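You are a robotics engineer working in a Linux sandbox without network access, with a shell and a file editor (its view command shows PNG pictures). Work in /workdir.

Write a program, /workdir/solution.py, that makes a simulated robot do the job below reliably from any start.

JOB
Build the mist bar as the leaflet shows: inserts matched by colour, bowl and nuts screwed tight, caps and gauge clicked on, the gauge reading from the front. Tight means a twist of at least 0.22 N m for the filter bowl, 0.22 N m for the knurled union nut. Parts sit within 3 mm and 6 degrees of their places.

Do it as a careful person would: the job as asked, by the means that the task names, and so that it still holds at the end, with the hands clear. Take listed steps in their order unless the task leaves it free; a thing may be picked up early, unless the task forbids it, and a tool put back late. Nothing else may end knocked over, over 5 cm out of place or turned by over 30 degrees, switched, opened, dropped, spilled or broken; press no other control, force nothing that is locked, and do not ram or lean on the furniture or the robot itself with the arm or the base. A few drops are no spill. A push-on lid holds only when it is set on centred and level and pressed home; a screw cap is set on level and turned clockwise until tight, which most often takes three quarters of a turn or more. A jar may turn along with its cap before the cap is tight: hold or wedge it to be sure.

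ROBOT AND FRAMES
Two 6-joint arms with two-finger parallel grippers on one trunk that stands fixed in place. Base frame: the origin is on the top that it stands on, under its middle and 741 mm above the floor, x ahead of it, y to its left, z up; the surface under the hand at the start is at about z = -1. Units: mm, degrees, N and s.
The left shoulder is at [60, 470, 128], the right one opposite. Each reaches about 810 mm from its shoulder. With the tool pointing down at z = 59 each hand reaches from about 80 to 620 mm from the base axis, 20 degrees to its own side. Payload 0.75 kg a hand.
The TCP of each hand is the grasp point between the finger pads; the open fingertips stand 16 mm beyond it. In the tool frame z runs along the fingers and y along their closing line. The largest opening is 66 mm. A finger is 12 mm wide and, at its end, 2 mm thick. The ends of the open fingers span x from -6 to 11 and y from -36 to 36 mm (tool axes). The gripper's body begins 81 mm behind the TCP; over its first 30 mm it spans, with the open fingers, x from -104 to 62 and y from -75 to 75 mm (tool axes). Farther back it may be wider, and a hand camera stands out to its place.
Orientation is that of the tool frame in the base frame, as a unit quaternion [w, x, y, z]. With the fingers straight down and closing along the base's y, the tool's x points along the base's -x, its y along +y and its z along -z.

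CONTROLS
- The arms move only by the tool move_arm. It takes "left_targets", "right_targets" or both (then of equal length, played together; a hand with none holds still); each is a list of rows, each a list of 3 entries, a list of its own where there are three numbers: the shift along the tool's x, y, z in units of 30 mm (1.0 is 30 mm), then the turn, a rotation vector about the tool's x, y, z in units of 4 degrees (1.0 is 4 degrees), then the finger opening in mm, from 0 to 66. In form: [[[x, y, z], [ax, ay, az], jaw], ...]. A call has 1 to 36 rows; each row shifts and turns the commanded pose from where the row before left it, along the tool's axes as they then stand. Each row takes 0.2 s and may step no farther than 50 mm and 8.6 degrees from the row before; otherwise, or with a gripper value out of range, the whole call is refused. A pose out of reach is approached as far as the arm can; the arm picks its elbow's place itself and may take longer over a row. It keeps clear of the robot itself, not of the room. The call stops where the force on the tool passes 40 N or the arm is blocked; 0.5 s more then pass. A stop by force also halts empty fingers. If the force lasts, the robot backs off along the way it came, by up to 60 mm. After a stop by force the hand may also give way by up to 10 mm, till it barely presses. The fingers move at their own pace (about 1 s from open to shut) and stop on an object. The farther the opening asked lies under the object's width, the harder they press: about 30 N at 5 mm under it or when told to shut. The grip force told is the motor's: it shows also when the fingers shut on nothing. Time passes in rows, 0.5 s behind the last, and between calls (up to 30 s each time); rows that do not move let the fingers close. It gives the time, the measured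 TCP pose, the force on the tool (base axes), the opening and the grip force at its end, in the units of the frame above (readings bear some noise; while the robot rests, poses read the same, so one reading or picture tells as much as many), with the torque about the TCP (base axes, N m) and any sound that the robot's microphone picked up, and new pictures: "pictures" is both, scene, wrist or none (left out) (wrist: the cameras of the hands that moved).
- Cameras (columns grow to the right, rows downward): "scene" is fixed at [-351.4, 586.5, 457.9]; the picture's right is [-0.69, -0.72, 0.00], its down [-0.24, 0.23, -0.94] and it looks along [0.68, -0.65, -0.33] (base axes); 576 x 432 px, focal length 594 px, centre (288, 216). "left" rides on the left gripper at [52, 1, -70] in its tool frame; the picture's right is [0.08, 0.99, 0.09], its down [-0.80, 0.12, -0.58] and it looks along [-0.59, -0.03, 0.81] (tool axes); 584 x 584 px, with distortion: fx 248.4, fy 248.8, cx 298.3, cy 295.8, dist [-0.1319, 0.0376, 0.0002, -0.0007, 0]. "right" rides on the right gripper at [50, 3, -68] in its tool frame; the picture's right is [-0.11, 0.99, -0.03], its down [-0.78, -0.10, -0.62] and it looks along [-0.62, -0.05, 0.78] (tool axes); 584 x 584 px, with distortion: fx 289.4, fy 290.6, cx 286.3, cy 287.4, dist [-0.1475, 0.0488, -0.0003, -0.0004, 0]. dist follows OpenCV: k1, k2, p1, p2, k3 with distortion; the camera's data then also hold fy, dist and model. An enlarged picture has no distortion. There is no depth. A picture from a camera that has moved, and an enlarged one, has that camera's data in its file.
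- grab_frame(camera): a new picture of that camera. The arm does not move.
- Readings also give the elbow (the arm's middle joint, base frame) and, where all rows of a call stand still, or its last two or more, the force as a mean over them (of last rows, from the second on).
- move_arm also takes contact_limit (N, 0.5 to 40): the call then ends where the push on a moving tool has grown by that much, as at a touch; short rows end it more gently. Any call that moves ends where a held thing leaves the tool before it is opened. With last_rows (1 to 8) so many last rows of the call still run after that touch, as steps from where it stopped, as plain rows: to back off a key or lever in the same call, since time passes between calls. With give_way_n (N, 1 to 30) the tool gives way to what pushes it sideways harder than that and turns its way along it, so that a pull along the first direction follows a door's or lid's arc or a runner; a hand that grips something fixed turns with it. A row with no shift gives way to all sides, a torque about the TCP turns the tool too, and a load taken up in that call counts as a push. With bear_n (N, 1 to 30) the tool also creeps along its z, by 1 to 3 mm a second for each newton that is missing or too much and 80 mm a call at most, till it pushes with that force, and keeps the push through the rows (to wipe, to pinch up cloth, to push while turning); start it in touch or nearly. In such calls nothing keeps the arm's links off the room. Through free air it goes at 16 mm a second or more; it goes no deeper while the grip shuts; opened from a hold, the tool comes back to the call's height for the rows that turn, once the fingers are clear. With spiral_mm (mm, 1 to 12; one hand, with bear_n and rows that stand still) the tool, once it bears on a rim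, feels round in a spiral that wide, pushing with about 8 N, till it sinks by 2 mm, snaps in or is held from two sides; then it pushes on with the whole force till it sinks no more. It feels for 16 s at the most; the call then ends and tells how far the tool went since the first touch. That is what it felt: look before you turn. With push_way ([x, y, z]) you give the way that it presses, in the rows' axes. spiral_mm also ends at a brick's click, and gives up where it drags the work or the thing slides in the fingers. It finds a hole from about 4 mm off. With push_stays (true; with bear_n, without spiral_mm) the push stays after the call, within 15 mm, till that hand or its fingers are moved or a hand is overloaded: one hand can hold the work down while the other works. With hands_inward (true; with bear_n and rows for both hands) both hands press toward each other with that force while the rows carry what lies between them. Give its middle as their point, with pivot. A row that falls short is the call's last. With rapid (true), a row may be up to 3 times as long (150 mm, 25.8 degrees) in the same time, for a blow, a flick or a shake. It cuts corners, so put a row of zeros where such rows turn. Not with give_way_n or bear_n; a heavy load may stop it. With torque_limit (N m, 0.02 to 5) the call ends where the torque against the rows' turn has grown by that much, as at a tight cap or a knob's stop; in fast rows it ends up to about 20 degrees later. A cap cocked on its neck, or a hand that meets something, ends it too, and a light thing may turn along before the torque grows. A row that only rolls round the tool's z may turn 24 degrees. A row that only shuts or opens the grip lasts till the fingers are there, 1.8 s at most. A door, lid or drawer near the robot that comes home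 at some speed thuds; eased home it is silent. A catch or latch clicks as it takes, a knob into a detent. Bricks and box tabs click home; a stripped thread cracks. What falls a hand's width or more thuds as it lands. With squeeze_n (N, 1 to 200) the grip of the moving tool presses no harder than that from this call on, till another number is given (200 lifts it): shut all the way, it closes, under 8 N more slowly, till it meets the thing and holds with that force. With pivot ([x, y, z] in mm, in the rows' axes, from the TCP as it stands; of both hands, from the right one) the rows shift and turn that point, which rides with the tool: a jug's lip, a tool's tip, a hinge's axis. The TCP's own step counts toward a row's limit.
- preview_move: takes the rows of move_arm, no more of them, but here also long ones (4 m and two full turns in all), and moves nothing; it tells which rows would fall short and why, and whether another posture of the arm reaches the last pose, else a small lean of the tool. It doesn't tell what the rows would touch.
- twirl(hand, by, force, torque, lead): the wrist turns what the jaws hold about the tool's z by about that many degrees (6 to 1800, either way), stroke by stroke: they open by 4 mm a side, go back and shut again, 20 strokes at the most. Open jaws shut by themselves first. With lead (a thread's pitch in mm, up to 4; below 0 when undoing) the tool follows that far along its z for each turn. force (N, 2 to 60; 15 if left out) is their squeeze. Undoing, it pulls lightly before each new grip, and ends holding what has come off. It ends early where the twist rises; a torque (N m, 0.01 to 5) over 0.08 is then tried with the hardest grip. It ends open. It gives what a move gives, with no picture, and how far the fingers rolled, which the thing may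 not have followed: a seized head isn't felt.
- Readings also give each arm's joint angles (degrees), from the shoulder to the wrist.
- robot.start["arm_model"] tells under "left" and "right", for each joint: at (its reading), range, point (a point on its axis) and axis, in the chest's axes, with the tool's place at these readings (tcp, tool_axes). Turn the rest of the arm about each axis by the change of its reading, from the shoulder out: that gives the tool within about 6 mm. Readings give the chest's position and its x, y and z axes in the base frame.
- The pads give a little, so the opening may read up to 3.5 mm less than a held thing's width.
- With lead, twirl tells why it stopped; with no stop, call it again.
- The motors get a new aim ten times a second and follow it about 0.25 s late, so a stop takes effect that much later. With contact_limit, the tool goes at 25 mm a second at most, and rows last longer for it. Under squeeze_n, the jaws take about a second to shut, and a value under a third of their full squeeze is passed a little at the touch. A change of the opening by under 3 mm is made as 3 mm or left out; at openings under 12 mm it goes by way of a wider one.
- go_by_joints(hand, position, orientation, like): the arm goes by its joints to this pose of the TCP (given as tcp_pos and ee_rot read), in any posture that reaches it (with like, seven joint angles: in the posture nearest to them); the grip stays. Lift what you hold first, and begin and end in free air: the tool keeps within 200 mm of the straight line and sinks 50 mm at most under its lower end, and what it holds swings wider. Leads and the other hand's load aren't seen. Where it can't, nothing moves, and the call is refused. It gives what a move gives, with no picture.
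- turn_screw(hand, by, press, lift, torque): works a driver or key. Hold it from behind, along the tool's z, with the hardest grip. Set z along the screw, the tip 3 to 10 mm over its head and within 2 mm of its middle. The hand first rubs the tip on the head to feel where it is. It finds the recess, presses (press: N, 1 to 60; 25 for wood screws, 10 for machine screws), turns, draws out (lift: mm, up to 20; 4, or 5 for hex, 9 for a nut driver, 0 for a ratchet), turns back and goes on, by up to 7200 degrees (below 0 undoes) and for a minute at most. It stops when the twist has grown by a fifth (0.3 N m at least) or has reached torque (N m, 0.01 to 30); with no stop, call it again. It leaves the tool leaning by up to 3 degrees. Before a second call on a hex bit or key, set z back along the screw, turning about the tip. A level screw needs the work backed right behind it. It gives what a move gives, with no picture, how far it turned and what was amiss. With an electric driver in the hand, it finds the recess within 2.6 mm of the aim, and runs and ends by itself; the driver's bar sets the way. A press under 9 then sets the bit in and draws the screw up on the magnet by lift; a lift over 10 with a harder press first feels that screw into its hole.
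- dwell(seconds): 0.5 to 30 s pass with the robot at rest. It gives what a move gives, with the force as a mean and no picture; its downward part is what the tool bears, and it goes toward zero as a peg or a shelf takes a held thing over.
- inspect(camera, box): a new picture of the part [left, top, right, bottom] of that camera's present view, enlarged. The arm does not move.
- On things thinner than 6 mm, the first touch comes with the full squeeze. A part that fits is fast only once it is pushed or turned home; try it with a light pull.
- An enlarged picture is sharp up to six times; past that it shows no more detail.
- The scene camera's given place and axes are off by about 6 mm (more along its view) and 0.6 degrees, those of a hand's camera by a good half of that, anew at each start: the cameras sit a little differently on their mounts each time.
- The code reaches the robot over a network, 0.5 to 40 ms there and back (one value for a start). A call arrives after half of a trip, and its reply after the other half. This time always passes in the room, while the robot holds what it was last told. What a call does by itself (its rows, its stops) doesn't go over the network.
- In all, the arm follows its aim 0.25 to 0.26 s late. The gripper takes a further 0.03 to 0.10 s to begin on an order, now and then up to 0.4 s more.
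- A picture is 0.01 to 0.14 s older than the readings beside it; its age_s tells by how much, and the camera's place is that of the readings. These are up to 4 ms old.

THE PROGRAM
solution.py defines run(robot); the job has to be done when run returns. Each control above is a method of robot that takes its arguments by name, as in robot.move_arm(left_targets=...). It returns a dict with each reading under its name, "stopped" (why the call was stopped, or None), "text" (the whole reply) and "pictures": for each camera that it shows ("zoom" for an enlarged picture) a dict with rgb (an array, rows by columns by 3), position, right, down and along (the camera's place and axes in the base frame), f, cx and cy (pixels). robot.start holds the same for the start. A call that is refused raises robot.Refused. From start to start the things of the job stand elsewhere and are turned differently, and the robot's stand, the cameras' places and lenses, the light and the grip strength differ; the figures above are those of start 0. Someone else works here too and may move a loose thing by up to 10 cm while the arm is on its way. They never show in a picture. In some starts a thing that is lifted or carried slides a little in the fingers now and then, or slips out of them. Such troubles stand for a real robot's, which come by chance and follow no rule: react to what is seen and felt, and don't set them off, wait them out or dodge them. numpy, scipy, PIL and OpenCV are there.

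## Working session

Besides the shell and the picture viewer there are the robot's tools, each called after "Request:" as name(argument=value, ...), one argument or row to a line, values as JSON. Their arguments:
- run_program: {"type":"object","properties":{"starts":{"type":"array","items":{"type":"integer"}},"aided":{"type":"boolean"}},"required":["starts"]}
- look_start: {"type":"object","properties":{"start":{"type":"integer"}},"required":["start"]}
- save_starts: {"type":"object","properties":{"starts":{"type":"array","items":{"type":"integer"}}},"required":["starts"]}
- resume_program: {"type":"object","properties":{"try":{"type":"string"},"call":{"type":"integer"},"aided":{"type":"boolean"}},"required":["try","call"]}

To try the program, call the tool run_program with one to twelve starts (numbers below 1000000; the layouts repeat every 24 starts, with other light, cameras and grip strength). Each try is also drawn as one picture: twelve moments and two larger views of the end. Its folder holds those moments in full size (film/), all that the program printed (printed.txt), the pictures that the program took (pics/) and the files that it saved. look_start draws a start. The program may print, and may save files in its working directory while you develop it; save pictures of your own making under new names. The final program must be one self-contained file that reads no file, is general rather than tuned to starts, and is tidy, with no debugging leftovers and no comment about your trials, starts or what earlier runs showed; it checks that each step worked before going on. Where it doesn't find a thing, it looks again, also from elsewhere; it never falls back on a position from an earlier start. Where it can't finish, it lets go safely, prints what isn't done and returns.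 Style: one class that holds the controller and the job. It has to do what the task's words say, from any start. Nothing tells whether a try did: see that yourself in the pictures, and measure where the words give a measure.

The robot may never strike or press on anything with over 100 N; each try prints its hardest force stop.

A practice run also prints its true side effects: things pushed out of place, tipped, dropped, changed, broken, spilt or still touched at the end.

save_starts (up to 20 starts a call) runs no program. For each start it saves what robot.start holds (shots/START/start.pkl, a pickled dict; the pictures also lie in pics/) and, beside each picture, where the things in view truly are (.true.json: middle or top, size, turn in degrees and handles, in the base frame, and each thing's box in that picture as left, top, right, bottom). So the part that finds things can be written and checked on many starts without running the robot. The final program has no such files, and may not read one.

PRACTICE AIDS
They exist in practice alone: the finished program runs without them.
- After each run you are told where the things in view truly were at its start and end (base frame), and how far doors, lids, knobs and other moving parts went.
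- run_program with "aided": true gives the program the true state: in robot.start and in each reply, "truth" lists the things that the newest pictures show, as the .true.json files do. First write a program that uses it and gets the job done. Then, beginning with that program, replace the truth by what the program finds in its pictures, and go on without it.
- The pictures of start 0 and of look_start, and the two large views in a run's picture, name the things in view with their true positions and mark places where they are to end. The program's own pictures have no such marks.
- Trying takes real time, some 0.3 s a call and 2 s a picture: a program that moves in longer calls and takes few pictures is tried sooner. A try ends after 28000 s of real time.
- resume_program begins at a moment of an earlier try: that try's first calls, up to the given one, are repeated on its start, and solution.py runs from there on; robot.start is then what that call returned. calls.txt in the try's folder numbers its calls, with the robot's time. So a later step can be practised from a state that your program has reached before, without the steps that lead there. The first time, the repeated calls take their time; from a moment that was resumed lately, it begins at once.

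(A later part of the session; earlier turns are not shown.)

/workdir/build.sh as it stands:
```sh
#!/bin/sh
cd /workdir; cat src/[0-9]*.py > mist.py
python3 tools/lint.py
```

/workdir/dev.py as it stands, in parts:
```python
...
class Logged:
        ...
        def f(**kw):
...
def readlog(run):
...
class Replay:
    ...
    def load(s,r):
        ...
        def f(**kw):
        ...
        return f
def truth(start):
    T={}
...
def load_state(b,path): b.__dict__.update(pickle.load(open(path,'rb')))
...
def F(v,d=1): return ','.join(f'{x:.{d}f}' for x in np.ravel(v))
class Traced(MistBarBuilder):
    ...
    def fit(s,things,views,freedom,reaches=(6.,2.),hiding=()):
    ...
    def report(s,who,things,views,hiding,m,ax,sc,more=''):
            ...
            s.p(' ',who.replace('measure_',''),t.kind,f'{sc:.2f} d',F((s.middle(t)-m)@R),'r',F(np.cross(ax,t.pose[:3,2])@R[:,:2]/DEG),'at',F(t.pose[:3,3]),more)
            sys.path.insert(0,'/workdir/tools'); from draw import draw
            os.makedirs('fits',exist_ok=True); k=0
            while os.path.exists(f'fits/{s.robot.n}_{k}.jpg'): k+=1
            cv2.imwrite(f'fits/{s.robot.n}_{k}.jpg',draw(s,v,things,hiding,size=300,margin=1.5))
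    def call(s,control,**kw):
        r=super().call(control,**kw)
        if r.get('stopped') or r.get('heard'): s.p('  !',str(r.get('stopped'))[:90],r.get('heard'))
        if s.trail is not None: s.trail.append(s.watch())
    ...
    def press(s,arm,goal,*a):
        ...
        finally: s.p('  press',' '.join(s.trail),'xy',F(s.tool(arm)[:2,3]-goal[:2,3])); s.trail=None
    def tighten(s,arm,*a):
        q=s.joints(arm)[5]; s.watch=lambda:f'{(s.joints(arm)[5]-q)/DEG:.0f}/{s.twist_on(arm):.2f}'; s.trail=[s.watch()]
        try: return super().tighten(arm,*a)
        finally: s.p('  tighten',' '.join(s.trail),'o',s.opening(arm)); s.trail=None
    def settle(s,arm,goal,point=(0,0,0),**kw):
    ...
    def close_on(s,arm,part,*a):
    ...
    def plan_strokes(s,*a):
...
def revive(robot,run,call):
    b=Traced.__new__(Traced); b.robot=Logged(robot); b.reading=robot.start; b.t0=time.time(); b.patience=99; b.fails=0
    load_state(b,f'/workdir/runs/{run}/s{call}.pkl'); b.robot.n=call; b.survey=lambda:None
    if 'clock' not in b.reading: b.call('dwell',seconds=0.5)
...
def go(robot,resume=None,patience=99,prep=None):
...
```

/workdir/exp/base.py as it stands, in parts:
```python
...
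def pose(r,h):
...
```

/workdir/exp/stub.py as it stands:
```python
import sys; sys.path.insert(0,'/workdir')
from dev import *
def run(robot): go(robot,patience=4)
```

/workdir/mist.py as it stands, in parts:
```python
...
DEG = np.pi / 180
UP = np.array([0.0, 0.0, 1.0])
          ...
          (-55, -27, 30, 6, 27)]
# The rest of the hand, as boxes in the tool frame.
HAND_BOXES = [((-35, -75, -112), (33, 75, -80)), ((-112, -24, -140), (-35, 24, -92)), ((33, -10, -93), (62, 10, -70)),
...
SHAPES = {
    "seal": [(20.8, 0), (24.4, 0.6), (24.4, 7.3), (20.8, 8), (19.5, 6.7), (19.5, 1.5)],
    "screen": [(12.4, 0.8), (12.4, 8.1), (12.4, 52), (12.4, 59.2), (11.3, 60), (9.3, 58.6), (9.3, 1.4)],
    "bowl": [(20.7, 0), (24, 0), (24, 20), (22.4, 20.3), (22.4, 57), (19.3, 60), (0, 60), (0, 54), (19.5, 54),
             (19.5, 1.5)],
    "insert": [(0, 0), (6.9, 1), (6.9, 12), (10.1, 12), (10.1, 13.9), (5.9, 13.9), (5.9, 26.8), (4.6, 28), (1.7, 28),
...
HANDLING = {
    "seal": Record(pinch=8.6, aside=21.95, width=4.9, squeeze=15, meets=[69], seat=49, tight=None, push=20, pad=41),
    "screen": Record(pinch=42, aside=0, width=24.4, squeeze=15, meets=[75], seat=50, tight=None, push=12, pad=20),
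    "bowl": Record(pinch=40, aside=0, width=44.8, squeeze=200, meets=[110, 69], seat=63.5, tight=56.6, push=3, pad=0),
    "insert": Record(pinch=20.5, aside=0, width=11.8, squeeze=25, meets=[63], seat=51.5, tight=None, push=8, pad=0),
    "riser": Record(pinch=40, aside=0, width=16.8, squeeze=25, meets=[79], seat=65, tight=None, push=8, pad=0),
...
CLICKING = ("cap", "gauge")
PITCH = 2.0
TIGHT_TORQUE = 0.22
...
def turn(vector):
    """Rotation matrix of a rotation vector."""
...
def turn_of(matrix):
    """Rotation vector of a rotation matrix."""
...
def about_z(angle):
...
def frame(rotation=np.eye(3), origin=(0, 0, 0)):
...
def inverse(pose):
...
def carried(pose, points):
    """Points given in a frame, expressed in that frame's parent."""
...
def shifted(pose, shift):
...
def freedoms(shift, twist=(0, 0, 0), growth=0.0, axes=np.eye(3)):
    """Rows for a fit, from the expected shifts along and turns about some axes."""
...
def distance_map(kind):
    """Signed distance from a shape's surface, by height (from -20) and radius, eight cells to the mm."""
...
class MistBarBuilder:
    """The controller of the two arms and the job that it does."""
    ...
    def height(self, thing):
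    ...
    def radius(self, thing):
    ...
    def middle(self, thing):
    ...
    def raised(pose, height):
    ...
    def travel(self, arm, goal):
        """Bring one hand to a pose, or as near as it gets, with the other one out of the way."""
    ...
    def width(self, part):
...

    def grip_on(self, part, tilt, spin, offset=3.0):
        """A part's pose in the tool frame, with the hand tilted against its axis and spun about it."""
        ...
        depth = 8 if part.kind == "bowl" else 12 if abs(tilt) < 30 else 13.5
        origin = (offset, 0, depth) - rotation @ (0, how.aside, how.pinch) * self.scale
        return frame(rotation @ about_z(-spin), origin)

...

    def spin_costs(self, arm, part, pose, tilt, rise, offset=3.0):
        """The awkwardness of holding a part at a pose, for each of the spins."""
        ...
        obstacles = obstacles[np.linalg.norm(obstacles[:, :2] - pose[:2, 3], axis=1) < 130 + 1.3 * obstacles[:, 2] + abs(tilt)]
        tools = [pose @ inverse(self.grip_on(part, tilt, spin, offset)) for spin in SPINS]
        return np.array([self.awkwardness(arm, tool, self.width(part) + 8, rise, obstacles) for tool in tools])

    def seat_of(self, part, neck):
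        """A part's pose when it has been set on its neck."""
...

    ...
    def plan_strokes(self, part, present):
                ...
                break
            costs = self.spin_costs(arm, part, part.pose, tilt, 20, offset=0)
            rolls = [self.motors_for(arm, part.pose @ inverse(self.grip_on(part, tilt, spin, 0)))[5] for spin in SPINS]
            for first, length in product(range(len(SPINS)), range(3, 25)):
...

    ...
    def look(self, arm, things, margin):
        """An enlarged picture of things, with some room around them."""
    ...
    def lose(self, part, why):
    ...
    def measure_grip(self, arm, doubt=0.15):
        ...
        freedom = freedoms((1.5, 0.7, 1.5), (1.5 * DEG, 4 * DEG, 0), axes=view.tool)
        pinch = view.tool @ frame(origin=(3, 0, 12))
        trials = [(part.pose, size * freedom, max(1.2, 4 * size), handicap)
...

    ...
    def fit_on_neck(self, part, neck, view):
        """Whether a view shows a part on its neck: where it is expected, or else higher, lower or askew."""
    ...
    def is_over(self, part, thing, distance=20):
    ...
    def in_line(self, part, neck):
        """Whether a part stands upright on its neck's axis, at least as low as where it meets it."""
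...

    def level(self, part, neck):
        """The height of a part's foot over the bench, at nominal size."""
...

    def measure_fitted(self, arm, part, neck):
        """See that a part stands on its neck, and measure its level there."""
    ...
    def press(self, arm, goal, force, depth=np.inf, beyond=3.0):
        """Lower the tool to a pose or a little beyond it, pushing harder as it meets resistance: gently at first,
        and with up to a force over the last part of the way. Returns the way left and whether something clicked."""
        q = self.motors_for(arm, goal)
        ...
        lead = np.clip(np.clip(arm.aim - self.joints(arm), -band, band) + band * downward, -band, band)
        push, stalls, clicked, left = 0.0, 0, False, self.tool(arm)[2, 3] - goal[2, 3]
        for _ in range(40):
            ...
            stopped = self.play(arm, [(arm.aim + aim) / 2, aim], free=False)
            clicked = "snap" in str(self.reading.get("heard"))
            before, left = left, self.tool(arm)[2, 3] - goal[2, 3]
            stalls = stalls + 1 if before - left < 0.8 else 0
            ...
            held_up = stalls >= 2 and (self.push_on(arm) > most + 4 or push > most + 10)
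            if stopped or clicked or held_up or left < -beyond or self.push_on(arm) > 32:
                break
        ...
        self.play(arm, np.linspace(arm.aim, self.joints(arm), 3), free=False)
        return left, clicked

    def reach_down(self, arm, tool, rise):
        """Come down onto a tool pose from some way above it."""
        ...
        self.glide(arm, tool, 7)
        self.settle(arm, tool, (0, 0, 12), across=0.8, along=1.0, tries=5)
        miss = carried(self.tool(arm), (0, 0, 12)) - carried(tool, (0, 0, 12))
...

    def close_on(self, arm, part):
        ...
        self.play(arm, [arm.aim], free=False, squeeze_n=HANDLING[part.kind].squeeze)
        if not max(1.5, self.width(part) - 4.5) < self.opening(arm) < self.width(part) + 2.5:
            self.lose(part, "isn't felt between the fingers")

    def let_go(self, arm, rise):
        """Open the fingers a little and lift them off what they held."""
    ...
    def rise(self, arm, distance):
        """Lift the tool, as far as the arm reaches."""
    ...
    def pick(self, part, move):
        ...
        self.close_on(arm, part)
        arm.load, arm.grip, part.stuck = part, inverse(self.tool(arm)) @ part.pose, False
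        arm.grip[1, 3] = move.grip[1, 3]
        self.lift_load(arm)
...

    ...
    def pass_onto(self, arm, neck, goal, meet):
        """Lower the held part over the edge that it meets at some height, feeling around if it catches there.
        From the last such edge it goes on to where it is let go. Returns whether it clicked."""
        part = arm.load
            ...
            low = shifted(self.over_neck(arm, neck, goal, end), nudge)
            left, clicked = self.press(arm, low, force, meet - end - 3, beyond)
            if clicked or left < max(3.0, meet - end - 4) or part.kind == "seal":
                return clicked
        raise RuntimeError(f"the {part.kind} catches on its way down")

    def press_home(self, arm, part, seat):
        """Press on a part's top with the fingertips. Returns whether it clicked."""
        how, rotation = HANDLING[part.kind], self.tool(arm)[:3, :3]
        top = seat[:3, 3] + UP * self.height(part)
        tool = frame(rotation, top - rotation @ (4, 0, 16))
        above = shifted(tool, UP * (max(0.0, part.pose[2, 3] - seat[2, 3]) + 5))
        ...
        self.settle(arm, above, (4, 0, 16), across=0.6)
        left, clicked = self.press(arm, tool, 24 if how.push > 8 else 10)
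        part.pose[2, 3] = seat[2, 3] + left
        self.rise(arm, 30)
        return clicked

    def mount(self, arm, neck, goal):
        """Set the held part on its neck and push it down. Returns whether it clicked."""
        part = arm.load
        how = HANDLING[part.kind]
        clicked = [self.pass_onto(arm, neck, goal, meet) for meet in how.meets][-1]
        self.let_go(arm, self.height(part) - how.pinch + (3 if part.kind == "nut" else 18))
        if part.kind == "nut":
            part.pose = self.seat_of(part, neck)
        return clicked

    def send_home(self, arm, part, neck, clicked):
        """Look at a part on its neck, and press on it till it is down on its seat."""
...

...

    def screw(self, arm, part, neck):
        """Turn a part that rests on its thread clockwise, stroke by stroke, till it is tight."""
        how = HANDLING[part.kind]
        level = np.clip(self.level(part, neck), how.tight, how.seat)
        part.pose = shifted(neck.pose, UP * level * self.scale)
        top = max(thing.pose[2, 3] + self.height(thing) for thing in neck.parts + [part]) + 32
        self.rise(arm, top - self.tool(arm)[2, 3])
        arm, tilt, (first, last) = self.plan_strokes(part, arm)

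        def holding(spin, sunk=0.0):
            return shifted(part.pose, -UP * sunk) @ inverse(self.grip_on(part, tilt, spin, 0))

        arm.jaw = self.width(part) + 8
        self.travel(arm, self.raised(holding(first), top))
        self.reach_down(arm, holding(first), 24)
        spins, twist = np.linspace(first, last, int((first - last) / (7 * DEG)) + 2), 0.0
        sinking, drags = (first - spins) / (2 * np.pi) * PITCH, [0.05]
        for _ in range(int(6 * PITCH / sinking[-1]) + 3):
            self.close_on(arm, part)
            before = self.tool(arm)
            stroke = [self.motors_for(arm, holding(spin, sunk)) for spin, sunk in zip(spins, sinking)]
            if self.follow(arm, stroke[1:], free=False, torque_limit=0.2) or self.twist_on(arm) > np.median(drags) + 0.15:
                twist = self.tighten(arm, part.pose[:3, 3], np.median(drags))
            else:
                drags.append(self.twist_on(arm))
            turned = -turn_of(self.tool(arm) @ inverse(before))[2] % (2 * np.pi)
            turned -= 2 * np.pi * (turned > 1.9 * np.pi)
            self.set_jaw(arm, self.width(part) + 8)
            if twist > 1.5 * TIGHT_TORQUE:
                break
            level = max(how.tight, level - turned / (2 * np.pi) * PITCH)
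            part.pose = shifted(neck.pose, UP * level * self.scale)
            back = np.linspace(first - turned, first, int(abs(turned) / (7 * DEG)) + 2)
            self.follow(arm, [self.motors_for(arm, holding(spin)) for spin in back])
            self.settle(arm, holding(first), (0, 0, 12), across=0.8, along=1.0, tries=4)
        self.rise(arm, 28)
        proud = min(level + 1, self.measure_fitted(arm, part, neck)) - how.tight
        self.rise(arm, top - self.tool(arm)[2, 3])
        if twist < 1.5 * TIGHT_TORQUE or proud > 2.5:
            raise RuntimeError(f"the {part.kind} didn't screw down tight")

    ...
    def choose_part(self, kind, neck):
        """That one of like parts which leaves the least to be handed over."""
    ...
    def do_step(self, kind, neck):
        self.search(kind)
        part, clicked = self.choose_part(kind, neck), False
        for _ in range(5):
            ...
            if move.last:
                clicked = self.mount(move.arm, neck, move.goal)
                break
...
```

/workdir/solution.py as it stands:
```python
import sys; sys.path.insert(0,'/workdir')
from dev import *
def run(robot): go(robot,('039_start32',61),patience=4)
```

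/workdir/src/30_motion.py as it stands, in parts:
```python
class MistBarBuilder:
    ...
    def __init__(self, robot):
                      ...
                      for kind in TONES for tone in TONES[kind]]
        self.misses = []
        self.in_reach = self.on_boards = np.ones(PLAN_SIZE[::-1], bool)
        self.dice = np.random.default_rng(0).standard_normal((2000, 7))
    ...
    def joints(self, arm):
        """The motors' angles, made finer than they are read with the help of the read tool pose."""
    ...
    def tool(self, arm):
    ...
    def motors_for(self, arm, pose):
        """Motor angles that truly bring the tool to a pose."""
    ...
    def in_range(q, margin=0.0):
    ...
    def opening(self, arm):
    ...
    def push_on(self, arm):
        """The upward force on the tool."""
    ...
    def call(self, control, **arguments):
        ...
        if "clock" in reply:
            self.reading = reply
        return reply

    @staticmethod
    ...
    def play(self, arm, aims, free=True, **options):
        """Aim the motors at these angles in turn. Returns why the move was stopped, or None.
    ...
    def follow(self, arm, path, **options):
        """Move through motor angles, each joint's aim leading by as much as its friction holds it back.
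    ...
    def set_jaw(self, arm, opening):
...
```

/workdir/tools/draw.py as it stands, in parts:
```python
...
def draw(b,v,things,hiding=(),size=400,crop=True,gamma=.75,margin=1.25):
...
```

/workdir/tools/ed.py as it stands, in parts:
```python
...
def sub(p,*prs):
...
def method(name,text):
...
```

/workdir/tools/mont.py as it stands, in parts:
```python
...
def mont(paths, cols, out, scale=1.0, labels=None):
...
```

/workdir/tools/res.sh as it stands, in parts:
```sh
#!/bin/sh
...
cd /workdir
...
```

```bash
cd /workdir && python3 - <<'EOF'
import sys; sys.path.insert(0,'tools')
from dev import *
from mont import mont
run='runs/040_start32'; L=readlog(run); f={n:r['pictures']['zoom']['file'] for n,_,_,r in L if 'zoom' in r.get('pictures',{})}
print(len(f),len(glob.glob(run+'/pics/*zoom.png')))
ims=[cv2.resize(cv2.imread(f'{run}/fits/{n}.jpg'),(330,330)) for n in('659_0','659_1','699_1')]+[cv2.resize(cv2.imread(f[659])[::-1,::-1],(330,330),interpolation=cv2.INTER_AREA)]
mont(ims,4,'viz/m.png',1,['a','b','c','d'])
EOF
grep -h "tighten\|strokes" runs/040_start32/out.txt
```

```text
111 111
211   strokes left 0 150,-90
250   tighten 0/0.81 1/0.83 1/0.75 o 36.0
494   strokes right 0 250,10
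533   tighten 0/0.33 1/0.40 2/0.42 4/0.43 7/0.50 7/0.31 o 26.4
580   strokes right 0 230,130
655   tighten 0/-0.17 -0/0.02 0/0.15 1/0.19 2/0.23 4/0.28 5/0.28 8/0.45 7/-0.19 o 30.5
700   strokes right 0 290,130
752   tighten 0/0.09 0/0.25 0/0.23 o 7.4
769   tighten 0/-0.15 -0/0.05 -0/0.12 0/0.24 2/0.23 4/0.17 7/0.14 10/0.22 12/0.32 15/0.43 14/-0.13 o 29.0
```

View /workdir/viz/m.png

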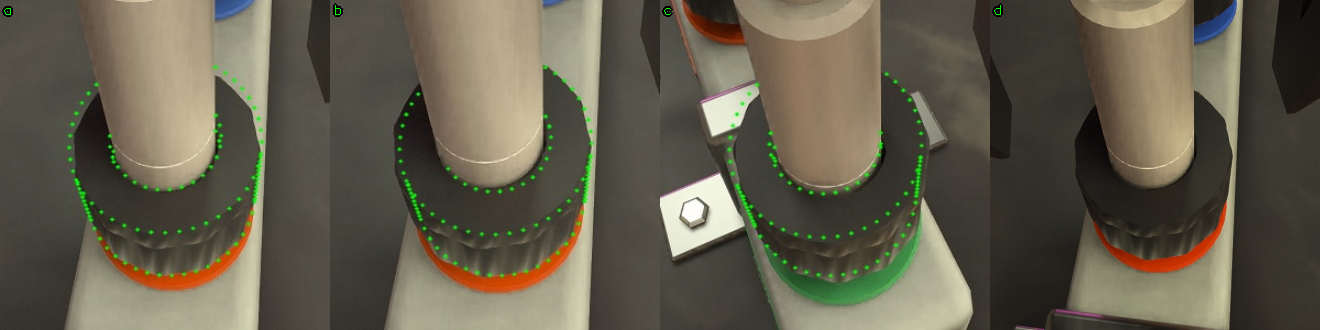

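```bash
cd /workdir
cat > /tmp/e4.py <<'EOF'
import sys; sys.path.insert(0,'/workdir/tools')
from ed import *
sub('00',("# The rest of the hand, as boxes","# The point between the pads at which parts are held, and the middle between the fingertips.\nPINCH, FINGERTIPS = (3.5, 0, 12), (4, 0, 16)\n# The rest of the hand, as boxes"))
sub('30',("        self.misses = []\n","        self.misses, self.clicked = [], False\n"),
("            self.reading = reply\n",'            self.reading = reply\n            self.clicked |= "snap" in str(reply.get("heard"))\n'))
sub('70',("spin, offset=3.0)","spin)"),("(offset, 0, depth)","(PINCH[0], 0, depth)"),("rise, offset=3.0)","rise)"),("spin, offset))","spin))"),("20, offset=0)","20)"),("tilt, spin, 0)","tilt, spin)"))
sub('80',("(0, 0, 12)","PINCH"),("(3, 0, 12)","PINCH"),("(4, 0, 16)","FINGERTIPS"),
("Returns the way left and whether something clicked.","A click ends it. Returns the way left."),
("push, stalls, clicked, left = 0.0, 0, False, self","push, stalls, left = 0.0, 0, self"),
('''            clicked = "snap" in str(self.reading.get("heard"))\n''',''),
("stopped or clicked or held_up or left < -beyond or self.push_on(arm) > 32","stopped or self.clicked or held_up or left < -beyond or self.push_on(arm) > 36"),
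("return left, clicked","return left"),
('''        arm.load, arm.grip, part.stuck = part, inverse(self.tool(arm)) @ part.pose, False
''','''        self.clicked = part.stuck = False
        arm.load, arm.grip = part, inverse(self.tool(arm)) @ part.pose
'''),
(' to where it is let go. Returns whether it clicked.',' to where it is let go.'),
('''left, clicked = self.press(arm, low, force, meet - end - 3, beyond)
            if clicked or left < max(3.0, meet - end - 4) or part.kind == "seal":
                return clicked''','''left = self.press(arm, low, force, meet - end - 3, beyond)
            if self.clicked or left < max(3.0, meet - end - 4) or part.kind == "seal":
                return'''),
('''def press_home(self, arm, part, seat):
        """Press on a part's top with the fingertips. Returns whether it clicked."""''','''def press_home(self, arm, part, seat, force):
        """Press on a part's top with the fingertips."""'''),
('''        left, clicked = self.press(arm, tool, 24 if how.push > 8 else 10)
        part.pose[2, 3] = seat[2, 3] + left
        self.rise(arm, 30)
        return clicked
''','''        part.pose[2, 3] = seat[2, 3] + max(0.0, self.press(arm, tool, force))
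        self.rise(arm, 30)
'''))
method('mount','''
    def mount(self, arm, neck, goal):
        """Set the held part on its neck, push it down and let go of it."""
        part = arm.load
        how, slides = HANDLING[part.kind], part.kind == "nut"
        for meet in how.meets:
            self.pass_onto(arm, neck, goal, meet)
        self.let_go(arm, self.height(part) - how.pinch + (3 if slides else 18))
        if slides or self.level(part, neck) < how.seat:
            part.pose[:3, 3] = self.seat_of(part, neck)[:3, 3]
''')
method('send_home','''
    def send_home(self, arm, part, neck):
        """Look at a part on its neck, and press on it, harder each time, till it is down on its seat or has clicked."""
        how = HANDLING[part.kind]
        for force in (24, 27, 30, 32, None) if how.push > 8 else (10, 14, 18, None):
            proud = self.measure_fitted(arm, part, neck) - how.seat
            if self.clicked or proud < (3.8 if how.tight else 2.0) and not (part.kind in CLICKING and force):
                return
            if force:
                self.press_home(arm, part, self.seat_of(part, neck), force)
        part.stuck = True
        raise RuntimeError(f"the {part.kind} doesn't go home")
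''')
method('twist_on','''
    def twist_on(self, arm, part):
        """The torque about its axis with which a part resists a clockwise turn."""
        lever = self.tool(arm)[:3, 3] - part.pose[:3, 3]
        return self.reading[arm.name + "_wrist_torque"][2] + np.cross(lever, self.reading[arm.name + "_force"])[2]

    def holds(self, arm, part):
        return max(1.5, self.width(part) - 4.5) < self.opening(arm) < self.width(part) + 2.5
''')
sub('80',("if not max(1.5, self.width(part) - 4.5) < self.opening(arm) < self.width(part) + 2.5:","if not self.holds(arm, part):"))
method('tighten','''
    def tighten(self, arm, part, drag):
        """Turn on in small steps till the twist is well beyond tight. Returns the highest twist felt beyond the drag."""
        start, lead = self.tool(arm), arm.aim - self.joints(arm)
        pivot, twist, angle, turned, step = frame(origin=part.pose[:3, 3]), 0.0, 0.0, 0.0, 1.2 * DEG
        while self.holds(arm, part):
            twist = max(twist, self.twist_on(arm, part) - drag)
            if twist > 1.7 * TIGHT_TORQUE or angle > (12 if twist < 0.5 * TIGHT_TORQUE else 45) * DEG:
                break
            angle += step
            q = self.motors_for(arm, pivot @ frame(about_z(-angle)) @ inverse(pivot) @ start)
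            if not self.in_range(q, -4 * DEG) or self.play(arm, [q + lead] * 3, free=False):
                break
            before, turned = turned, -turn_of(self.tool(arm) @ inverse(start))[2]
            step = np.clip(0.6 * DEG + turned - before, 0.7 * DEG, 3 * DEG)
        return twist
''')
method('screw','''
    def screw(self, arm, part, neck):
        """Turn a part that rests on its thread clockwise, stroke by stroke and slowly toward the end, till it is tight."""
        def holding(spin, sunk=0.0):
            return shifted(part.pose, -UP * sunk) @ inverse(self.grip_on(part, tilt, spin))

        how = HANDLING[part.kind]
        level = np.clip(self.level(part, neck), how.tight, how.seat)
        part.pose = shifted(neck.pose, UP * level * self.scale)
        top = max(thing.pose[2, 3] + self.height(thing) for thing in neck.parts + [part]) + 32
        self.rise(arm, top - self.tool(arm)[2, 3])
        arm, tilt, (first, last) = self.plan_strokes(part, arm)
        arm.jaw, twist, drags = self.width(part) + 8, 0.0, [0.05]
        self.travel(arm, self.raised(holding(first), top))
        self.reach_down(arm, holding(first), 24)
        for _ in range(int(12 * np.pi / (first - last)) + 3):
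            self.close_on(arm, part)
            before, spins = self.tool(arm), np.arange(last, first, (7 if level > how.tight + 2 else 3.5) * DEG)[::-1]
            stroke = [self.motors_for(arm, holding(spin, (first - spin) / (2 * np.pi) * PITCH)) for spin in spins]
            if self.follow(arm, stroke, free=False, torque_limit=0.2) or self.twist_on(arm, part) > np.median(drags) + 0.15:
                twist = self.tighten(arm, part, np.median(drags))
            else:
                drags.append(self.twist_on(arm, part))
            turned = (0.3 - turn_of(self.tool(arm) @ inverse(before))[2]) % (2 * np.pi) - 0.3
            level = max(how.tight, level - turned / (2 * np.pi) * PITCH)
            part.pose = shifted(neck.pose, UP * level * self.scale)
            self.set_jaw(arm, self.width(part) + 8)
            if twist > 1.5 * TIGHT_TORQUE:
                break
            if np.linalg.norm((carried(self.tool(arm), PINCH) - carried(holding(first - turned), PINCH))[:2]) > 5:
                raise RuntimeError(f"the fingers slid off the {part.kind}")
            self.follow(arm, [self.motors_for(arm, holding(spin)) for spin in np.arange(first, first - turned, -7 * DEG)[::-1]])
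            self.settle(arm, holding(first), PINCH, across=0.8, along=1.0, tries=4)
        self.rise(arm, 28)
        proud = min(level + 1, self.measure_fitted(arm, part, neck)) - how.tight
        self.rise(arm, top - self.tool(arm)[2, 3])
        if twist < 1.5 * TIGHT_TORQUE or proud > 2.5:
            raise RuntimeError(f"the {part.kind} didn't screw down tight")
''')
sub('90',("part, clicked = self.choose_part(kind, neck), False","part = self.choose_part(kind, neck)"),("clicked = self.mount","self.mount"),("part, neck, clicked)","part, neck)"))
sub('dev.py',("def tighten(s,arm,*a):","def tighten(s,arm,part,*a):"),("s.twist_on(arm)","s.twist_on(arm,part)"),("super().tighten(arm,*a)","super().tighten(arm,part,*a)"),
("size=300,margin=1.5))\n","size=300,margin=1.5))\n            lite=lambda T:[Record(kind=t.kind,pose=t.pose.copy(),tone=getattr(t,'tone',None)) for t in T]\n            pickle.dump(Record(n=s.robot.n,who=who,scale=s.scale,score=sc,things=lite(things),hiding=lite(hiding),view=Record(**{a:b for a,b in vars(v).items() if a in('pose','tool','jaw','focal','centre','held')})),open('fits/all.pkl','ab'))\n"),
("def truth(start):","""def fits(run):
    run='/workdir/runs/'+run; f={n:r['pictures']['zoom']['file'] for n,_,_,r in readlog(run) if 'zoom' in r.get('pictures',{})}; h=open(run+'/fits/all.pkl','rb')
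    while True:
        try: r=pickle.load(h)
        except EOFError: return
        r.load=lambda r=r:setattr(r.view,'rgb',np.ascontiguousarray(cv2.imread(f[r.n])[:,:,::-1])) or r.view; yield r
def truth(start):"""))
EOF
python3 /tmp/e4.py; tools/res.sh 040_start32 156;  grep -h "tighten" runs/034_*/out.txt | awk '{print $NF}' | tr '\n' ' '; sed -i "s/b.robot.n=call; b.survey=lambda:None/b.robot.n=call; b.survey=lambda:None; b.clicked=False/" dev.py
```

```text
long 955
long 956
long 1189
long 1243
long 1663
long 1728
44.8 41.6 29.1 26.6 29.1 29.4 44.2 31.0 31.0 31.5 43.8 30.4 32.0 30.4 44.4 30.7 
```

Request:
resume_program(
  try="040_start32",
  call=156,
)

```text
start 32: the program ran to its end; ended at 968 s after 463 calls; force stops 0; side effects: none; picture: runs/041_start32/film.png
truly, at the start (base frame, mm): filter seal middle [299.0, 279.0, 22.0], turned -73.0 degrees; filter screen middle [22.0, 155.0, 28.0], turned -39.0 degrees; riser tube middle [384.0, 32.0, 33.0], turned -137.0 degrees; flow insert middle [135.0, -251.0, 22.0], turned -126.0 degrees; riser tube middle [100.0, -89.0, 33.0], turned 147.0 degrees; flow insert middle [162.0, -304.0, 22.0], turned 117.0 degrees; riser tube middle [394.0, -327.0, 33.0], turned -133.0 degrees; filter bowl middle [440.0, 415.0, 22.0], turned 109.0 degrees; pressure gauge middle [388.0, 201.0, 35.0], turned 74.0 degrees; knurled union nut middle [281.0, -233.0, 17.0], turned 166.0 degrees; mist cap middle [199.0, -237.0, 18.0], turned -116.0 degrees; knurled union nut middle [267.0, -290.0, 17.0], turned -74.0 degrees; mist cap middle [225.0, -294.0, 18.0], turned -27.0 degrees; knurled union nut middle [280.0, -349.0, 17.0], turned -82.0 degrees; mist cap middle [218.0, -360.0, 18.0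], turned -26.0 degrees; filter parts board middle [344.0, 241.0, 12.0], turned -86.0 degrees
truly, at the end (base frame, mm): filter seal middle [235.0, 170.0, 52.0], turned -93.0 degrees; riser tube middle [225.0, 38.0, 100.0], turned -146.0 degrees; riser tube middle [220.0, -25.0, 100.0], turned 138.0 degrees; flow insert middle [215.0, -88.0, 64.0], turned 127.0 degrees; riser tube middle [215.0, -88.0, 100.0], turned -82.0 degrees; filter bowl middle [235.0, 170.0, 87.0], turned 91.0 degrees; pressure gauge middle [388.0, 201.0, 35.0], turned 74.0 degrees; knurled union nut middle [225.0, 38.0, 68.0], turned 73.0 degrees; mist cap middle [199.0, -237.0, 18.0], turned -116.0 degrees; knurled union nut middle [267.0, -290.0, 17.0], turned -74.0 degrees; mist cap middle [225.0, -293.0, 18.0], turned -27.0 degrees; knurled union nut middle [220.0, -25.0, 67.0], turned -123.0 degrees; mist cap middle [218.0, -360.0, 18.0], turned -26.0 degrees; outlet parts board middle [247.0, -290.0, 8.0], turned -81.0 degrees; filter parts board middle [345.0, 242.0, 12.0], turned -87.0 degrees; leaflet middle [563.0, -58.0, 133.0], turned -91.0 degrees
Setback: the bowl didn't screw down tight
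Setback: the nut didn't screw down tight
Setback: the nut didn't screw down tight
Setback: the nut didn't screw down tight
```

```bash
cd /workdir && python3 tools/sum.py 041; grep -h "tighten\|strokes" runs/041_start32/out.txt
```

```text
== 041_start32 bow0@156 bow0@230 ins2@265 ins3@296 ins4@326 ris2@356 ris3@399 ris4@430 nut2@460 nut2@518 nut3@533 nut3@586 nut3@604
   158 locate bow 0.59 d-1.2,1.1,3.3 r-0.0,0.9; 222 T bow0 ; 
   227 SETBACK bow0 "the bowl didn't screw down tight"); 230 recovered ['seal', 'screen']; 260 T bow0 ; 264 fitted bow 0.24 d-0.4,0.3,-1.9 r0.0,0.0; 499 fitted nut 0.26 d0.1,-0.5,1.8 r0.0,0.0; 509 T nut2 ; 
   514 SETBACK nut2 "the nut didn't screw down tight"); 518 fitted nut 0.42 d0.8,0.2,-2.9 r-0.2,-1.8 #0; 518 recovered ['insert', 'riser']; 522 fitted nut 0.27 d0.4,-0.3,2.5 r0.0,0.0; 528 T nut2 ; 532 fitted nut 0.24 d0.2,0.6,3.1 r0.0,0.0; 572 fitted nut 0.29 d0.6,0.2,0.9 r0.0,0.0; 578 T nut3 ; 582 fitted nut 0.29 d0.3,-0.6,0.8 r0.0,0.0; 
   583 SETBACK nut3 "the nut didn't screw down tight"); 586 fitted nut 0.29 d0.1,0.2,-0.5 r0.4,1.0 #0; 586 recovered ['insert', 'riser']; 588 locate nut 0.32 d1.2,-0.0,-4.7 r0.0,0.0; 590 fitted nut 0.32 d-1.4,0.2,5.0 r-0.7,-0.2 #0; 590 fitted nut 0.27 d0.2,0.0,0.6 r0.0,0.0; 596 T nut3 ; 
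   601 SETBACK nut3 "the nut didn't screw down tight"); 604 fitted nut 0.36 d0.8,0.5,-2.7 r0.0,1.0 #0; 604 recovered ['insert', 'riser']; 608 fitted nut 0.30 d-0.1,-0.1,3.4 r0.0,0.0; 614 T nut3 ; 
   619 SETBACK nut3 "the nut didn't screw down tight"); 619 END 6 508s clock 967.6
216   strokes left 0 150,-90
222   tighten 0/15.30 o 43.7
234   strokes left 0 150,-90
260   tighten 0/1.13 o 43.4
500   strokes right 0 290,70
509   tighten 0/5.73 o 31.7
523   strokes left 0 50,-50
528   tighten 0/21.40 o 30.7
573   strokes right 0 230,130
578   tighten 0/48.32 o 30.7
591   strokes right 0 230,130
596   tighten 0/37.55 o 31.4
609   strokes right 0 310,70
614   tighten 0/22.96 o 31.4
```

```bash
cd /workdir && python3 - <<'EOF'
import sys; sys.path.insert(0,'tools')
from ed import *
sub('80',("lever = self.tool(arm)[:3, 3] - part.pose[:3, 3]\n","lever = (self.tool(arm)[:3, 3] - part.pose[:3, 3]) / 1000\n"))
EOF
cat > /tmp/t1.py <<'EOF'
import sys; sys.path.insert(0,'/workdir')
from dev import *
import mist
b=MistBarBuilder.__new__(MistBarBuilder); load_state(b,'/workdir/runs/041_start32/end.pkl')
R={r.n:r for r in fits('041_start32') if r.things[0].kind=='nut' and r.things[0].pose[2,2]>.9}
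for r in R.values(): r.load()
def shape(ro,ri=8.9,top=20,rb=None):
    mist.SHAPES['nut']=[(11.5,1),(rb or ro,0),(ro,top),(ri,top),(ri,14.6),(11.5,14)]; mist.distance_map.cache_clear()
print([(n,r.who) for n,r in R.items()])
for a in [(15.3,),(15.5,),(15.7,),(15.9,),(15.6,8.7),(15.6,9.1),(15.6,9.3),(15.6,9.1,20,15.2),(15.6,9.1,19),(15.6,9.1,21)]:
    shape(*a); o=[]
    for r in R.values():
        g=Record(kind='nut',pose=r.things[0].pose); sc=b.fit([g],[r.view],freedoms((1.5,1.5,3),(DEG,DEG,0)),(5,3,1.2),r.hiding); o.append((sc,g.pose[2,3]))
    o=np.array(o); print(a,f'{o[:,0].mean():.3f}',F(o[:,1],0))
EOF
python3 /tmp/t1.py
```

```text
long 955
long 956
long 1189
long 1243
long 1663
long 1728
[(462, 'locate'), (469, 'measure_grip'), (472, 'measure_grip'), (475, 'measure_grip'), (499, 'measure_fitted'), (513, 'measure_fitted'), (518, 'fitted'), (520, 'locate'), (522, 'measure_fitted'), (532, 'measure_fitted'), (536, 'locate'), (542, 'measure_grip'), (545, 'measure_grip'), (548, 'measure_grip'), (560, 'measure_grip'), (572, 'measure_fitted'), (582, 'measure_fitted'), (586, 'fitted'), (588, 'locate'), (590, 'measure_fitted'), (600, 'measure_fitted'), (604, 'fitted'), (606, 'locate'), (608, 'measure_fitted'), (618, 'measure_fitted')]
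(15.3,) 0.411 6,51,156,139,61,57,59,60,61,56,6,51,156,140,115,60,64,60,60,60,58,57,61,60,56
(15.5,) 0.386 5,50,156,138,58,58,58,58,60,56,5,51,155,139,114,58,62,62,58,58,57,55,60,58,55
(15.7,) 0.368 3,50,155,139,58,56,55,56,59,55,3,50,155,139,114,57,60,63,61,61,56,52,56,56,54
(15.9,) 0.373 6,49,156,137,56,55,53,55,57,53,3,49,156,137,113,56,56,61,54,55,55,52,54,54,53
(15.6, 8.7) 0.366 6,50,155,139,59,55,56,57,57,55,6,50,155,139,114,58,61,59,57,56,57,54,57,57,55
(15.6, 9.1) 0.405 4,50,155,137,59,55,56,57,59,55,4,50,155,138,113,58,61,61,57,57,56,57,57,57,54
(15.6, 9.3) 0.346 3,49,155,138,59,57,56,56,57,55,6,51,155,138,113,58,61,60,57,59,56,55,57,57,56
(15.6, 9.1, 20, 15.2) 0.390 3,49,155,138,57,56,57,58,56,54,4,49,155,138,114,58,57,57,63,56,57,57,55,55,55
(15.6, 9.1, 19) 0.391 5,51,157,139,59,56,57,57,58,56,5,51,156,140,115,59,59,61,58,58,58,57,57,58,57
(15.6, 9.1, 21) 0.378 2,48,154,137,59,54,55,59,59,53,3,49,154,137,112,57,61,61,61,57,55,56,56,56,53
```

```bash
cd /workdir && cat > /tmp/t2.py <<'EOF'
import sys; sys.path.insert(0,'/workdir'); sys.path.insert(0,'/workdir/tools')
from dev import *
from draw import draw
from mont import mont
b=MistBarBuilder.__new__(MistBarBuilder); load_state(b,'/workdir/runs/041_start32/end.pkl')
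R={r.n:r for r in fits('041_start32') if r.things[0].kind in('nut','bowl') and 'fitted' in r.who}
ims=[]
for r in R.values():
    v=r.load(); k=r.things[0].kind; nut=r.things[0]; how=HANDLING[k]
    near=[h for h in r.hiding if np.linalg.norm(h.pose[:2,3]-nut.pose[:2,3])<10]; neck=near[0]; l0=b.level(nut,neck); p0=neck.pose
    o=[]
    for start in (how.tight,how.seat):
        nut.pose=shifted(neck.pose,UP*start*b.scale)
        s1=b.fit(near,[v],freedoms((1.5,1.5,.3)),(4,1.5),[nut]); d=(neck.pose-p0)[:3,3]@v.tool[:3,:3]
        nut.pose=shifted(neck.pose,UP*start*b.scale)
        s2=b.fit([nut],[v],freedoms((.15,.3,4),axes=v.tool),(5,3,1.5),near); o.append(f'{s1:.2f} {F(d)} {s2:.2f} L{b.level(nut,neck):.1f}')
    print(r.n,k,f'was {l0:.1f}',*o,sep=' | ')
    if r.n in(499,513,532,572): ims.append(draw(b,v,[nut]+near,[],size=330,margin=1.1))
mont([cv2.resize(i,(330,330)) for i in ims],4,'viz/m.png',1,list('abcd'))
EOF
python3 /tmp/t2.py
```

```text
215 | bowl | was 63.6 | 0.50 -2.3,0.0,0.2 0.19 L60.8 | 0.40 -2.3,0.0,0.3 0.19 L60.8
226 | bowl | was 62.4 | 0.41 -2.2,-1.2,0.2 0.20 L60.2 | 0.41 -0.9,-1.1,0.4 0.51 L62.7
230 | bowl | was 62.5 | 0.43 0.0,0.7,0.2 0.31 L58.3 | 0.45 0.0,0.7,0.2 0.46 L62.5
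234 | bowl | was 62.7 | 0.43 -1.6,1.0,0.3 0.18 L59.5 | 0.40 -0.4,1.0,0.4 0.53 L63.2
264 | bowl | was 59.2 | 0.42 -3.3,-0.0,0.1 0.54 L57.4 | 0.41 -3.2,0.0,0.2 0.53 L57.4
499 | nut | was 60.3 | 0.57 -0.1,-0.3,0.4 0.40 L47.0 | 0.60 -0.1,-0.3,0.4 0.29 L60.6
513 | nut | was 58.8 | 0.55 0.2,-0.2,0.6 0.37 L59.4 | 0.56 0.2,-0.2,0.6 0.36 L59.6
518 | nut | was 61.6 | 0.59 0.0,0.0,0.0 0.30 L59.0 | 0.59 0.0,0.0,0.0 0.31 L60.0
522 | nut | was 59.8 | 0.62 -0.5,-0.0,1.1 0.27 L57.9 | 0.63 -0.5,-0.0,1.1 0.27 L57.8
532 | nut | was 55.5 | 0.46 1.4,0.3,0.9 0.32 L60.1 | 0.48 1.4,0.3,0.9 0.32 L60.1
572 | nut | was 60.1 | 0.64 0.3,0.2,0.0 0.29 L60.4 | 0.64 0.3,0.2,0.0 0.29 L60.3
582 | nut | was 59.4 | 0.45 0.1,-0.0,0.3 0.30 L59.8 | 0.46 0.1,-0.0,0.3 0.30 L59.7
586 | nut | was 59.9 | 0.61 0.0,0.0,0.0 0.27 L57.2 | 0.61 0.0,0.0,0.0 0.27 L59.2
590 | nut | was 59.1 | 0.57 0.0,0.1,0.1 0.28 L59.5 | 0.58 0.0,0.1,0.1 0.28 L59.5
600 | nut | was 58.9 | 0.45 -0.3,-0.1,0.4 0.37 L59.2 | 0.47 -0.3,-0.1,0.4 0.37 L59.2
604 | nut | was 61.5 | 0.63 0.0,0.0,0.0 0.31 L61.2 | 0.63 0.0,0.0,0.0 0.29 L59.5
608 | nut | was 59.1 | 0.57 -0.6,-0.0,0.4 0.30 L59.0 | 0.59 -0.6,-0.0,0.4 0.29 L59.1
618 | nut | was 58.8 | 0.47 -0.1,0.5,0.7 0.37 L59.4 | 0.46 -0.1,0.5,0.7 0.37 L59.4
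```

View /workdir/viz/m.png

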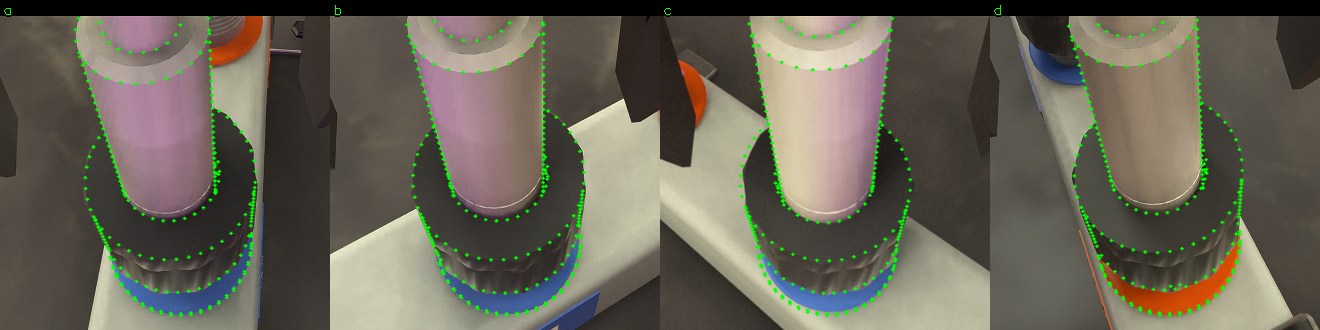

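```bash
cd /workdir && cat > /tmp/t2.py <<'EOF'
import sys; sys.path.insert(0,'/workdir'); sys.path.insert(0,'/workdir/tools')
from dev import *
b=MistBarBuilder.__new__(MistBarBuilder); load_state(b,'/workdir/runs/041_start32/end.pkl')
R={r.n:r for r in fits('041_start32') if r.things[0].kind in('nut','bowl') and 'fitted' in r.who}
for r in R.values():
    v=r.load(); k=r.things[0].kind; nut=r.things[0]; how=HANDLING[k]
    near=[h for h in r.hiding if np.linalg.norm(h.pose[:2,3]-nut.pose[:2,3])<10]; neck=near[0]
    o=[]; Ls=np.arange(how.tight-1,how.seat+4)
    for mode in (0,1):
        def sc(l):
            st=[Record(kind=t.kind,pose=t.pose) for t in (near if mode else near[:1])]+[Record(kind=k,pose=shifted(neck.pose,UP*l*b.scale))]
            return b.fit(st,[v],freedoms((1.5,1.5,.5)),(4,1.5),[] if mode else near[1:])
        S=np.array([sc(l) for l in Ls]); o.append(f'L{Ls[S.argmax()]:.0f} '+F(S*100,0))
    print(r.n,k,*o,sep=' | ')
EOF
python3 /tmp/t2.py
```

```text
215 | bowl | L65 26,28,29,29,33,33,44,47,48,49,45,42 | L64 28,29,30,29,30,31,45,46,46,46,43,41
226 | bowl | L64 25,26,27,28,36,45,46,47,47,47,36,27 | L64 27,27,27,28,30,42,43,43,43,43,33,26
230 | bowl | L64 28,28,30,32,39,43,44,45,45,44,33,28 | L63 29,28,28,32,37,42,43,44,43,43,31,29
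234 | bowl | L64 28,29,32,32,32,45,48,49,50,50,42,39 | L65 29,28,29,30,32,44,46,47,47,48,40,34
264 | bowl | L60 51,51,51,52,52,45,26,23,22,21,20,20 | L59 44,45,47,48,47,32,28,27,26,25,25,25
499 | nut | L59 31,30,30,29,31,32,38,37,33,31,29 | L60 40,40,40,40,40,41,42,45,44,41,40
513 | nut | L58 29,28,28,31,39,43,41,37,32,28,29 | L58 37,39,38,39,39,40,39,39,39,37,36
518 | nut | L58 33,34,33,35,38,39,36,33,32,31,31 | L58 44,45,46,46,47,48,47,45,44,44,44
522 | nut | L58 30,30,30,30,33,35,33,30,28,26,27 | L59 42,42,42,43,43,45,45,44,42,40,40
532 | nut | L57 26,26,28,37,40,39,31,27,28,27,25 | L60 34,35,36,37,36,37,37,38,36,32,34
572 | nut | L59 28,28,26,26,29,31,40,39,34,30,30 | L59 40,39,39,39,41,43,47,42,43,42,42
582 | nut | L59 29,29,30,29,32,40,41,39,32,29,29 | L58 33,32,32,33,34,35,34,34,34,30,33
586 | nut | L59 29,29,30,32,34,36,37,34,31,30,30 | L58 44,45,46,47,47,48,47,46,46,45,45
590 | nut | L59 31,32,32,33,33,39,40,36,32,32,31 | L58 41,41,43,42,43,44,43,43,43,43,42
600 | nut | L58 31,30,32,33,41,43,42,33,31,30,30 | L58 33,33,33,34,36,37,35,36,34,32,35
604 | nut | L58 35,34,34,36,38,41,39,33,32,31,32 | L58 48,47,47,48,50,51,47,47,46,46,46
608 | nut | L58 29,30,30,32,41,42,40,32,31,31,30 | L58 41,42,42,43,44,45,43,43,43,43,42
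618 | nut | L56 32,33,37,44,44,39,31,30,32,30,28 | L59 31,32,31,32,32,31,32,32,30,30,29
```

```bash
cd /workdir && cat > /tmp/e5.py <<'EOF'
import sys; sys.path.insert(0,'/workdir/tools')
from ed import *
method('measure_fitted','''
    def measure_thread(self, part, neck, view):
        """Put a threaded part at the level where it suits a view best as one body with its neck."""
        def score(level):
            pair = [Record(kind=neck.kind, pose=neck.pose), Record(kind=part.kind, pose=self.at_level(neck, level))]
            return self.fit(pair, [view], freedoms((1.5, 1.5, 0.5)), (4, 1.5), neck.parts)

        levels = np.arange(HANDLING[part.kind].tight - 3, HANDLING[part.kind].seat + 7)
        scores = np.array([score(level) for level in levels])
        part.pose = self.at_level(neck, np.average(levels, weights=np.maximum(0, scores - scores.max() + 0.04)))

    def measure_fitted(self, arm, part, neck):
        """See that a part stands on its neck, and measure its level there."""
        how = HANDLING[part.kind]
        self.set_jaw(arm, 2 * self.radius(part) + 16)
        view = self.look(arm, [part], 14)
        if not self.fit_on_neck(part, neck, view):
            self.lose(part, "isn't on its seat")
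        if how.tight and self.is_over(part, neck, 6) and self.level(part, neck) < how.seat + 7:
            self.measure_thread(part, neck, view)
        if not self.in_line(part, neck):
            raise RuntimeError(f"the {part.kind} sits askew")
        return self.level(part, neck)
''')
sub('80',('''    def level(self, part, neck):''','''    def at_level(self, neck, level):
        return shifted(neck.pose, UP * level * self.scale)

    def level(self, part, neck):'''),("shifted(neck.pose, UP * level * self.scale)\n        top","self.at_level(neck, level)\n        top"),("part.pose = shifted(neck.pose, UP * level * self.scale)","part.pose = self.at_level(neck, level)"))
EOF
python3 /tmp/e5.py >/dev/null; tools/res.sh 041_start32 460
```

```text
(no output)
```

Request:
resume_program(
  try="041_start32",
  call=460,
)

```text
start 32: the program ran to its end; ended at 1567 s after 495 calls; force stops 0; side effects: none; picture: runs/042_start32/film.png
truly, at the start (base frame, mm): filter seal middle [299.0, 279.0, 22.0], turned -73.0 degrees; filter screen middle [22.0, 155.0, 28.0], turned -39.0 degrees; riser tube middle [384.0, 32.0, 33.0], turned -137.0 degrees; flow insert middle [135.0, -251.0, 22.0], turned -126.0 degrees; riser tube middle [100.0, -89.0, 33.0], turned 147.0 degrees; flow insert middle [162.0, -304.0, 22.0], turned 117.0 degrees; riser tube middle [394.0, -327.0, 33.0], turned -133.0 degrees; filter bowl middle [440.0, 415.0, 22.0], turned 109.0 degrees; pressure gauge middle [388.0, 201.0, 35.0], turned 74.0 degrees; knurled union nut middle [281.0, -233.0, 17.0], turned 166.0 degrees; mist cap middle [199.0, -237.0, 18.0], turned -116.0 degrees; knurled union nut middle [267.0, -290.0, 17.0], turned -74.0 degrees; mist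 cap middle [225.0, -294.0, 18.0], turned -27.0 degrees; knurled union nut middle [280.0, -349.0, 17.0], turned -82.0 degrees; mist cap middle [218.0, -360.0, 18.0], turned -26.0 degrees; filter parts board middle [344.0, 241.0, 12.0], turned -86.0 degrees
truly, at the end (base frame, mm): filter seal middle [235.0, 170.0, 52.0], turned -93.0 degrees; filter screen middle [235.0, 171.0, 79.0], turned 3.0 degrees; riser tube middle [225.0, 38.0, 100.0], turned -157.0 degrees; flow insert middle [220.0, -25.0, 64.0], turned -129.0 degrees; riser tube middle [220.0, -25.0, 100.0], turned 130.0 degrees; flow insert middle [215.0, -88.0, 64.0], turned 124.0 degrees; riser tube middle [215.0, -88.0, 100.0], turned -91.0 degrees; filter bowl middle [235.0, 170.0, 87.0], turned 91.0 degrees; pressure gauge middle [229.0, 101.0, 70.0], turned -95.0 degrees; knurled union nut middle [225.0, 38.0, 63.0], turned -16.0 degrees; mist cap middle [215.0, -89.0, 138.0], turned -106.0 degrees; knurled union nut middle [215.0, -88.0, 63.0], turned -86.0 degrees; knurled union nut middle [220.0, -25.0, 63.0], turned -88.0 degrees; outlet parts board middle [247.0, -290.0, 8.0], turned -81.0 degrees; filter parts board middle [345.0, 242.0, 12.0], turned -87.0 degrees; thumb nut middle [264.0, 824.0, 101.0], turned -94.0 degrees
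The mist bar is built.
```

```bash
cd /workdir && python3 tools/sum.py 042; grep -h "tighten\|strokes" runs/042_start32/out.txt
```

```text
== 042_start32 nut2@460 nut3@563 nut4@687 cap2@784x2 cap3@834x2 cap4@875 gau1@902x2
   558 T nut2 8/0.45; 562 fitted nut 0.39 d-0.0,-0.2,-2.7 r0.1,0.7 #0; 682 T nut3 6/0.40; 754 T nut4 11/0.08; 779 T nut4 9/0.36; 830 snap; 871 snap; 899 snap; 949 snap; 955 END 0 717s clock 1566.6
514   strokes right 0 290,70
558   tighten 0/-0.02 0/0.22 1/0.16 1/0.25 3/0.26 4/0.33 6/0.37 8/0.45 12/0.55 o 31.0
613   strokes right 0 220,130
682   tighten 0/0.26 1/0.30 3/0.37 6/0.40 8/0.47 o 30.2
727   strokes right 0 230,0
754   tighten 0/-0.04 1/-0.00 1/0.03 3/0.08 5/0.07 7/0.06 11/0.08 13/0.10 o 30.7
779   tighten 0/-0.37 -0/-0.06 -0/0.11 0/0.23 1/0.29 3/0.38 4/0.29 7/0.38 9/0.36 13/0.45 o 30.5
```

```bash
cd /workdir && tools/res.sh
```

```text
(no output)
```

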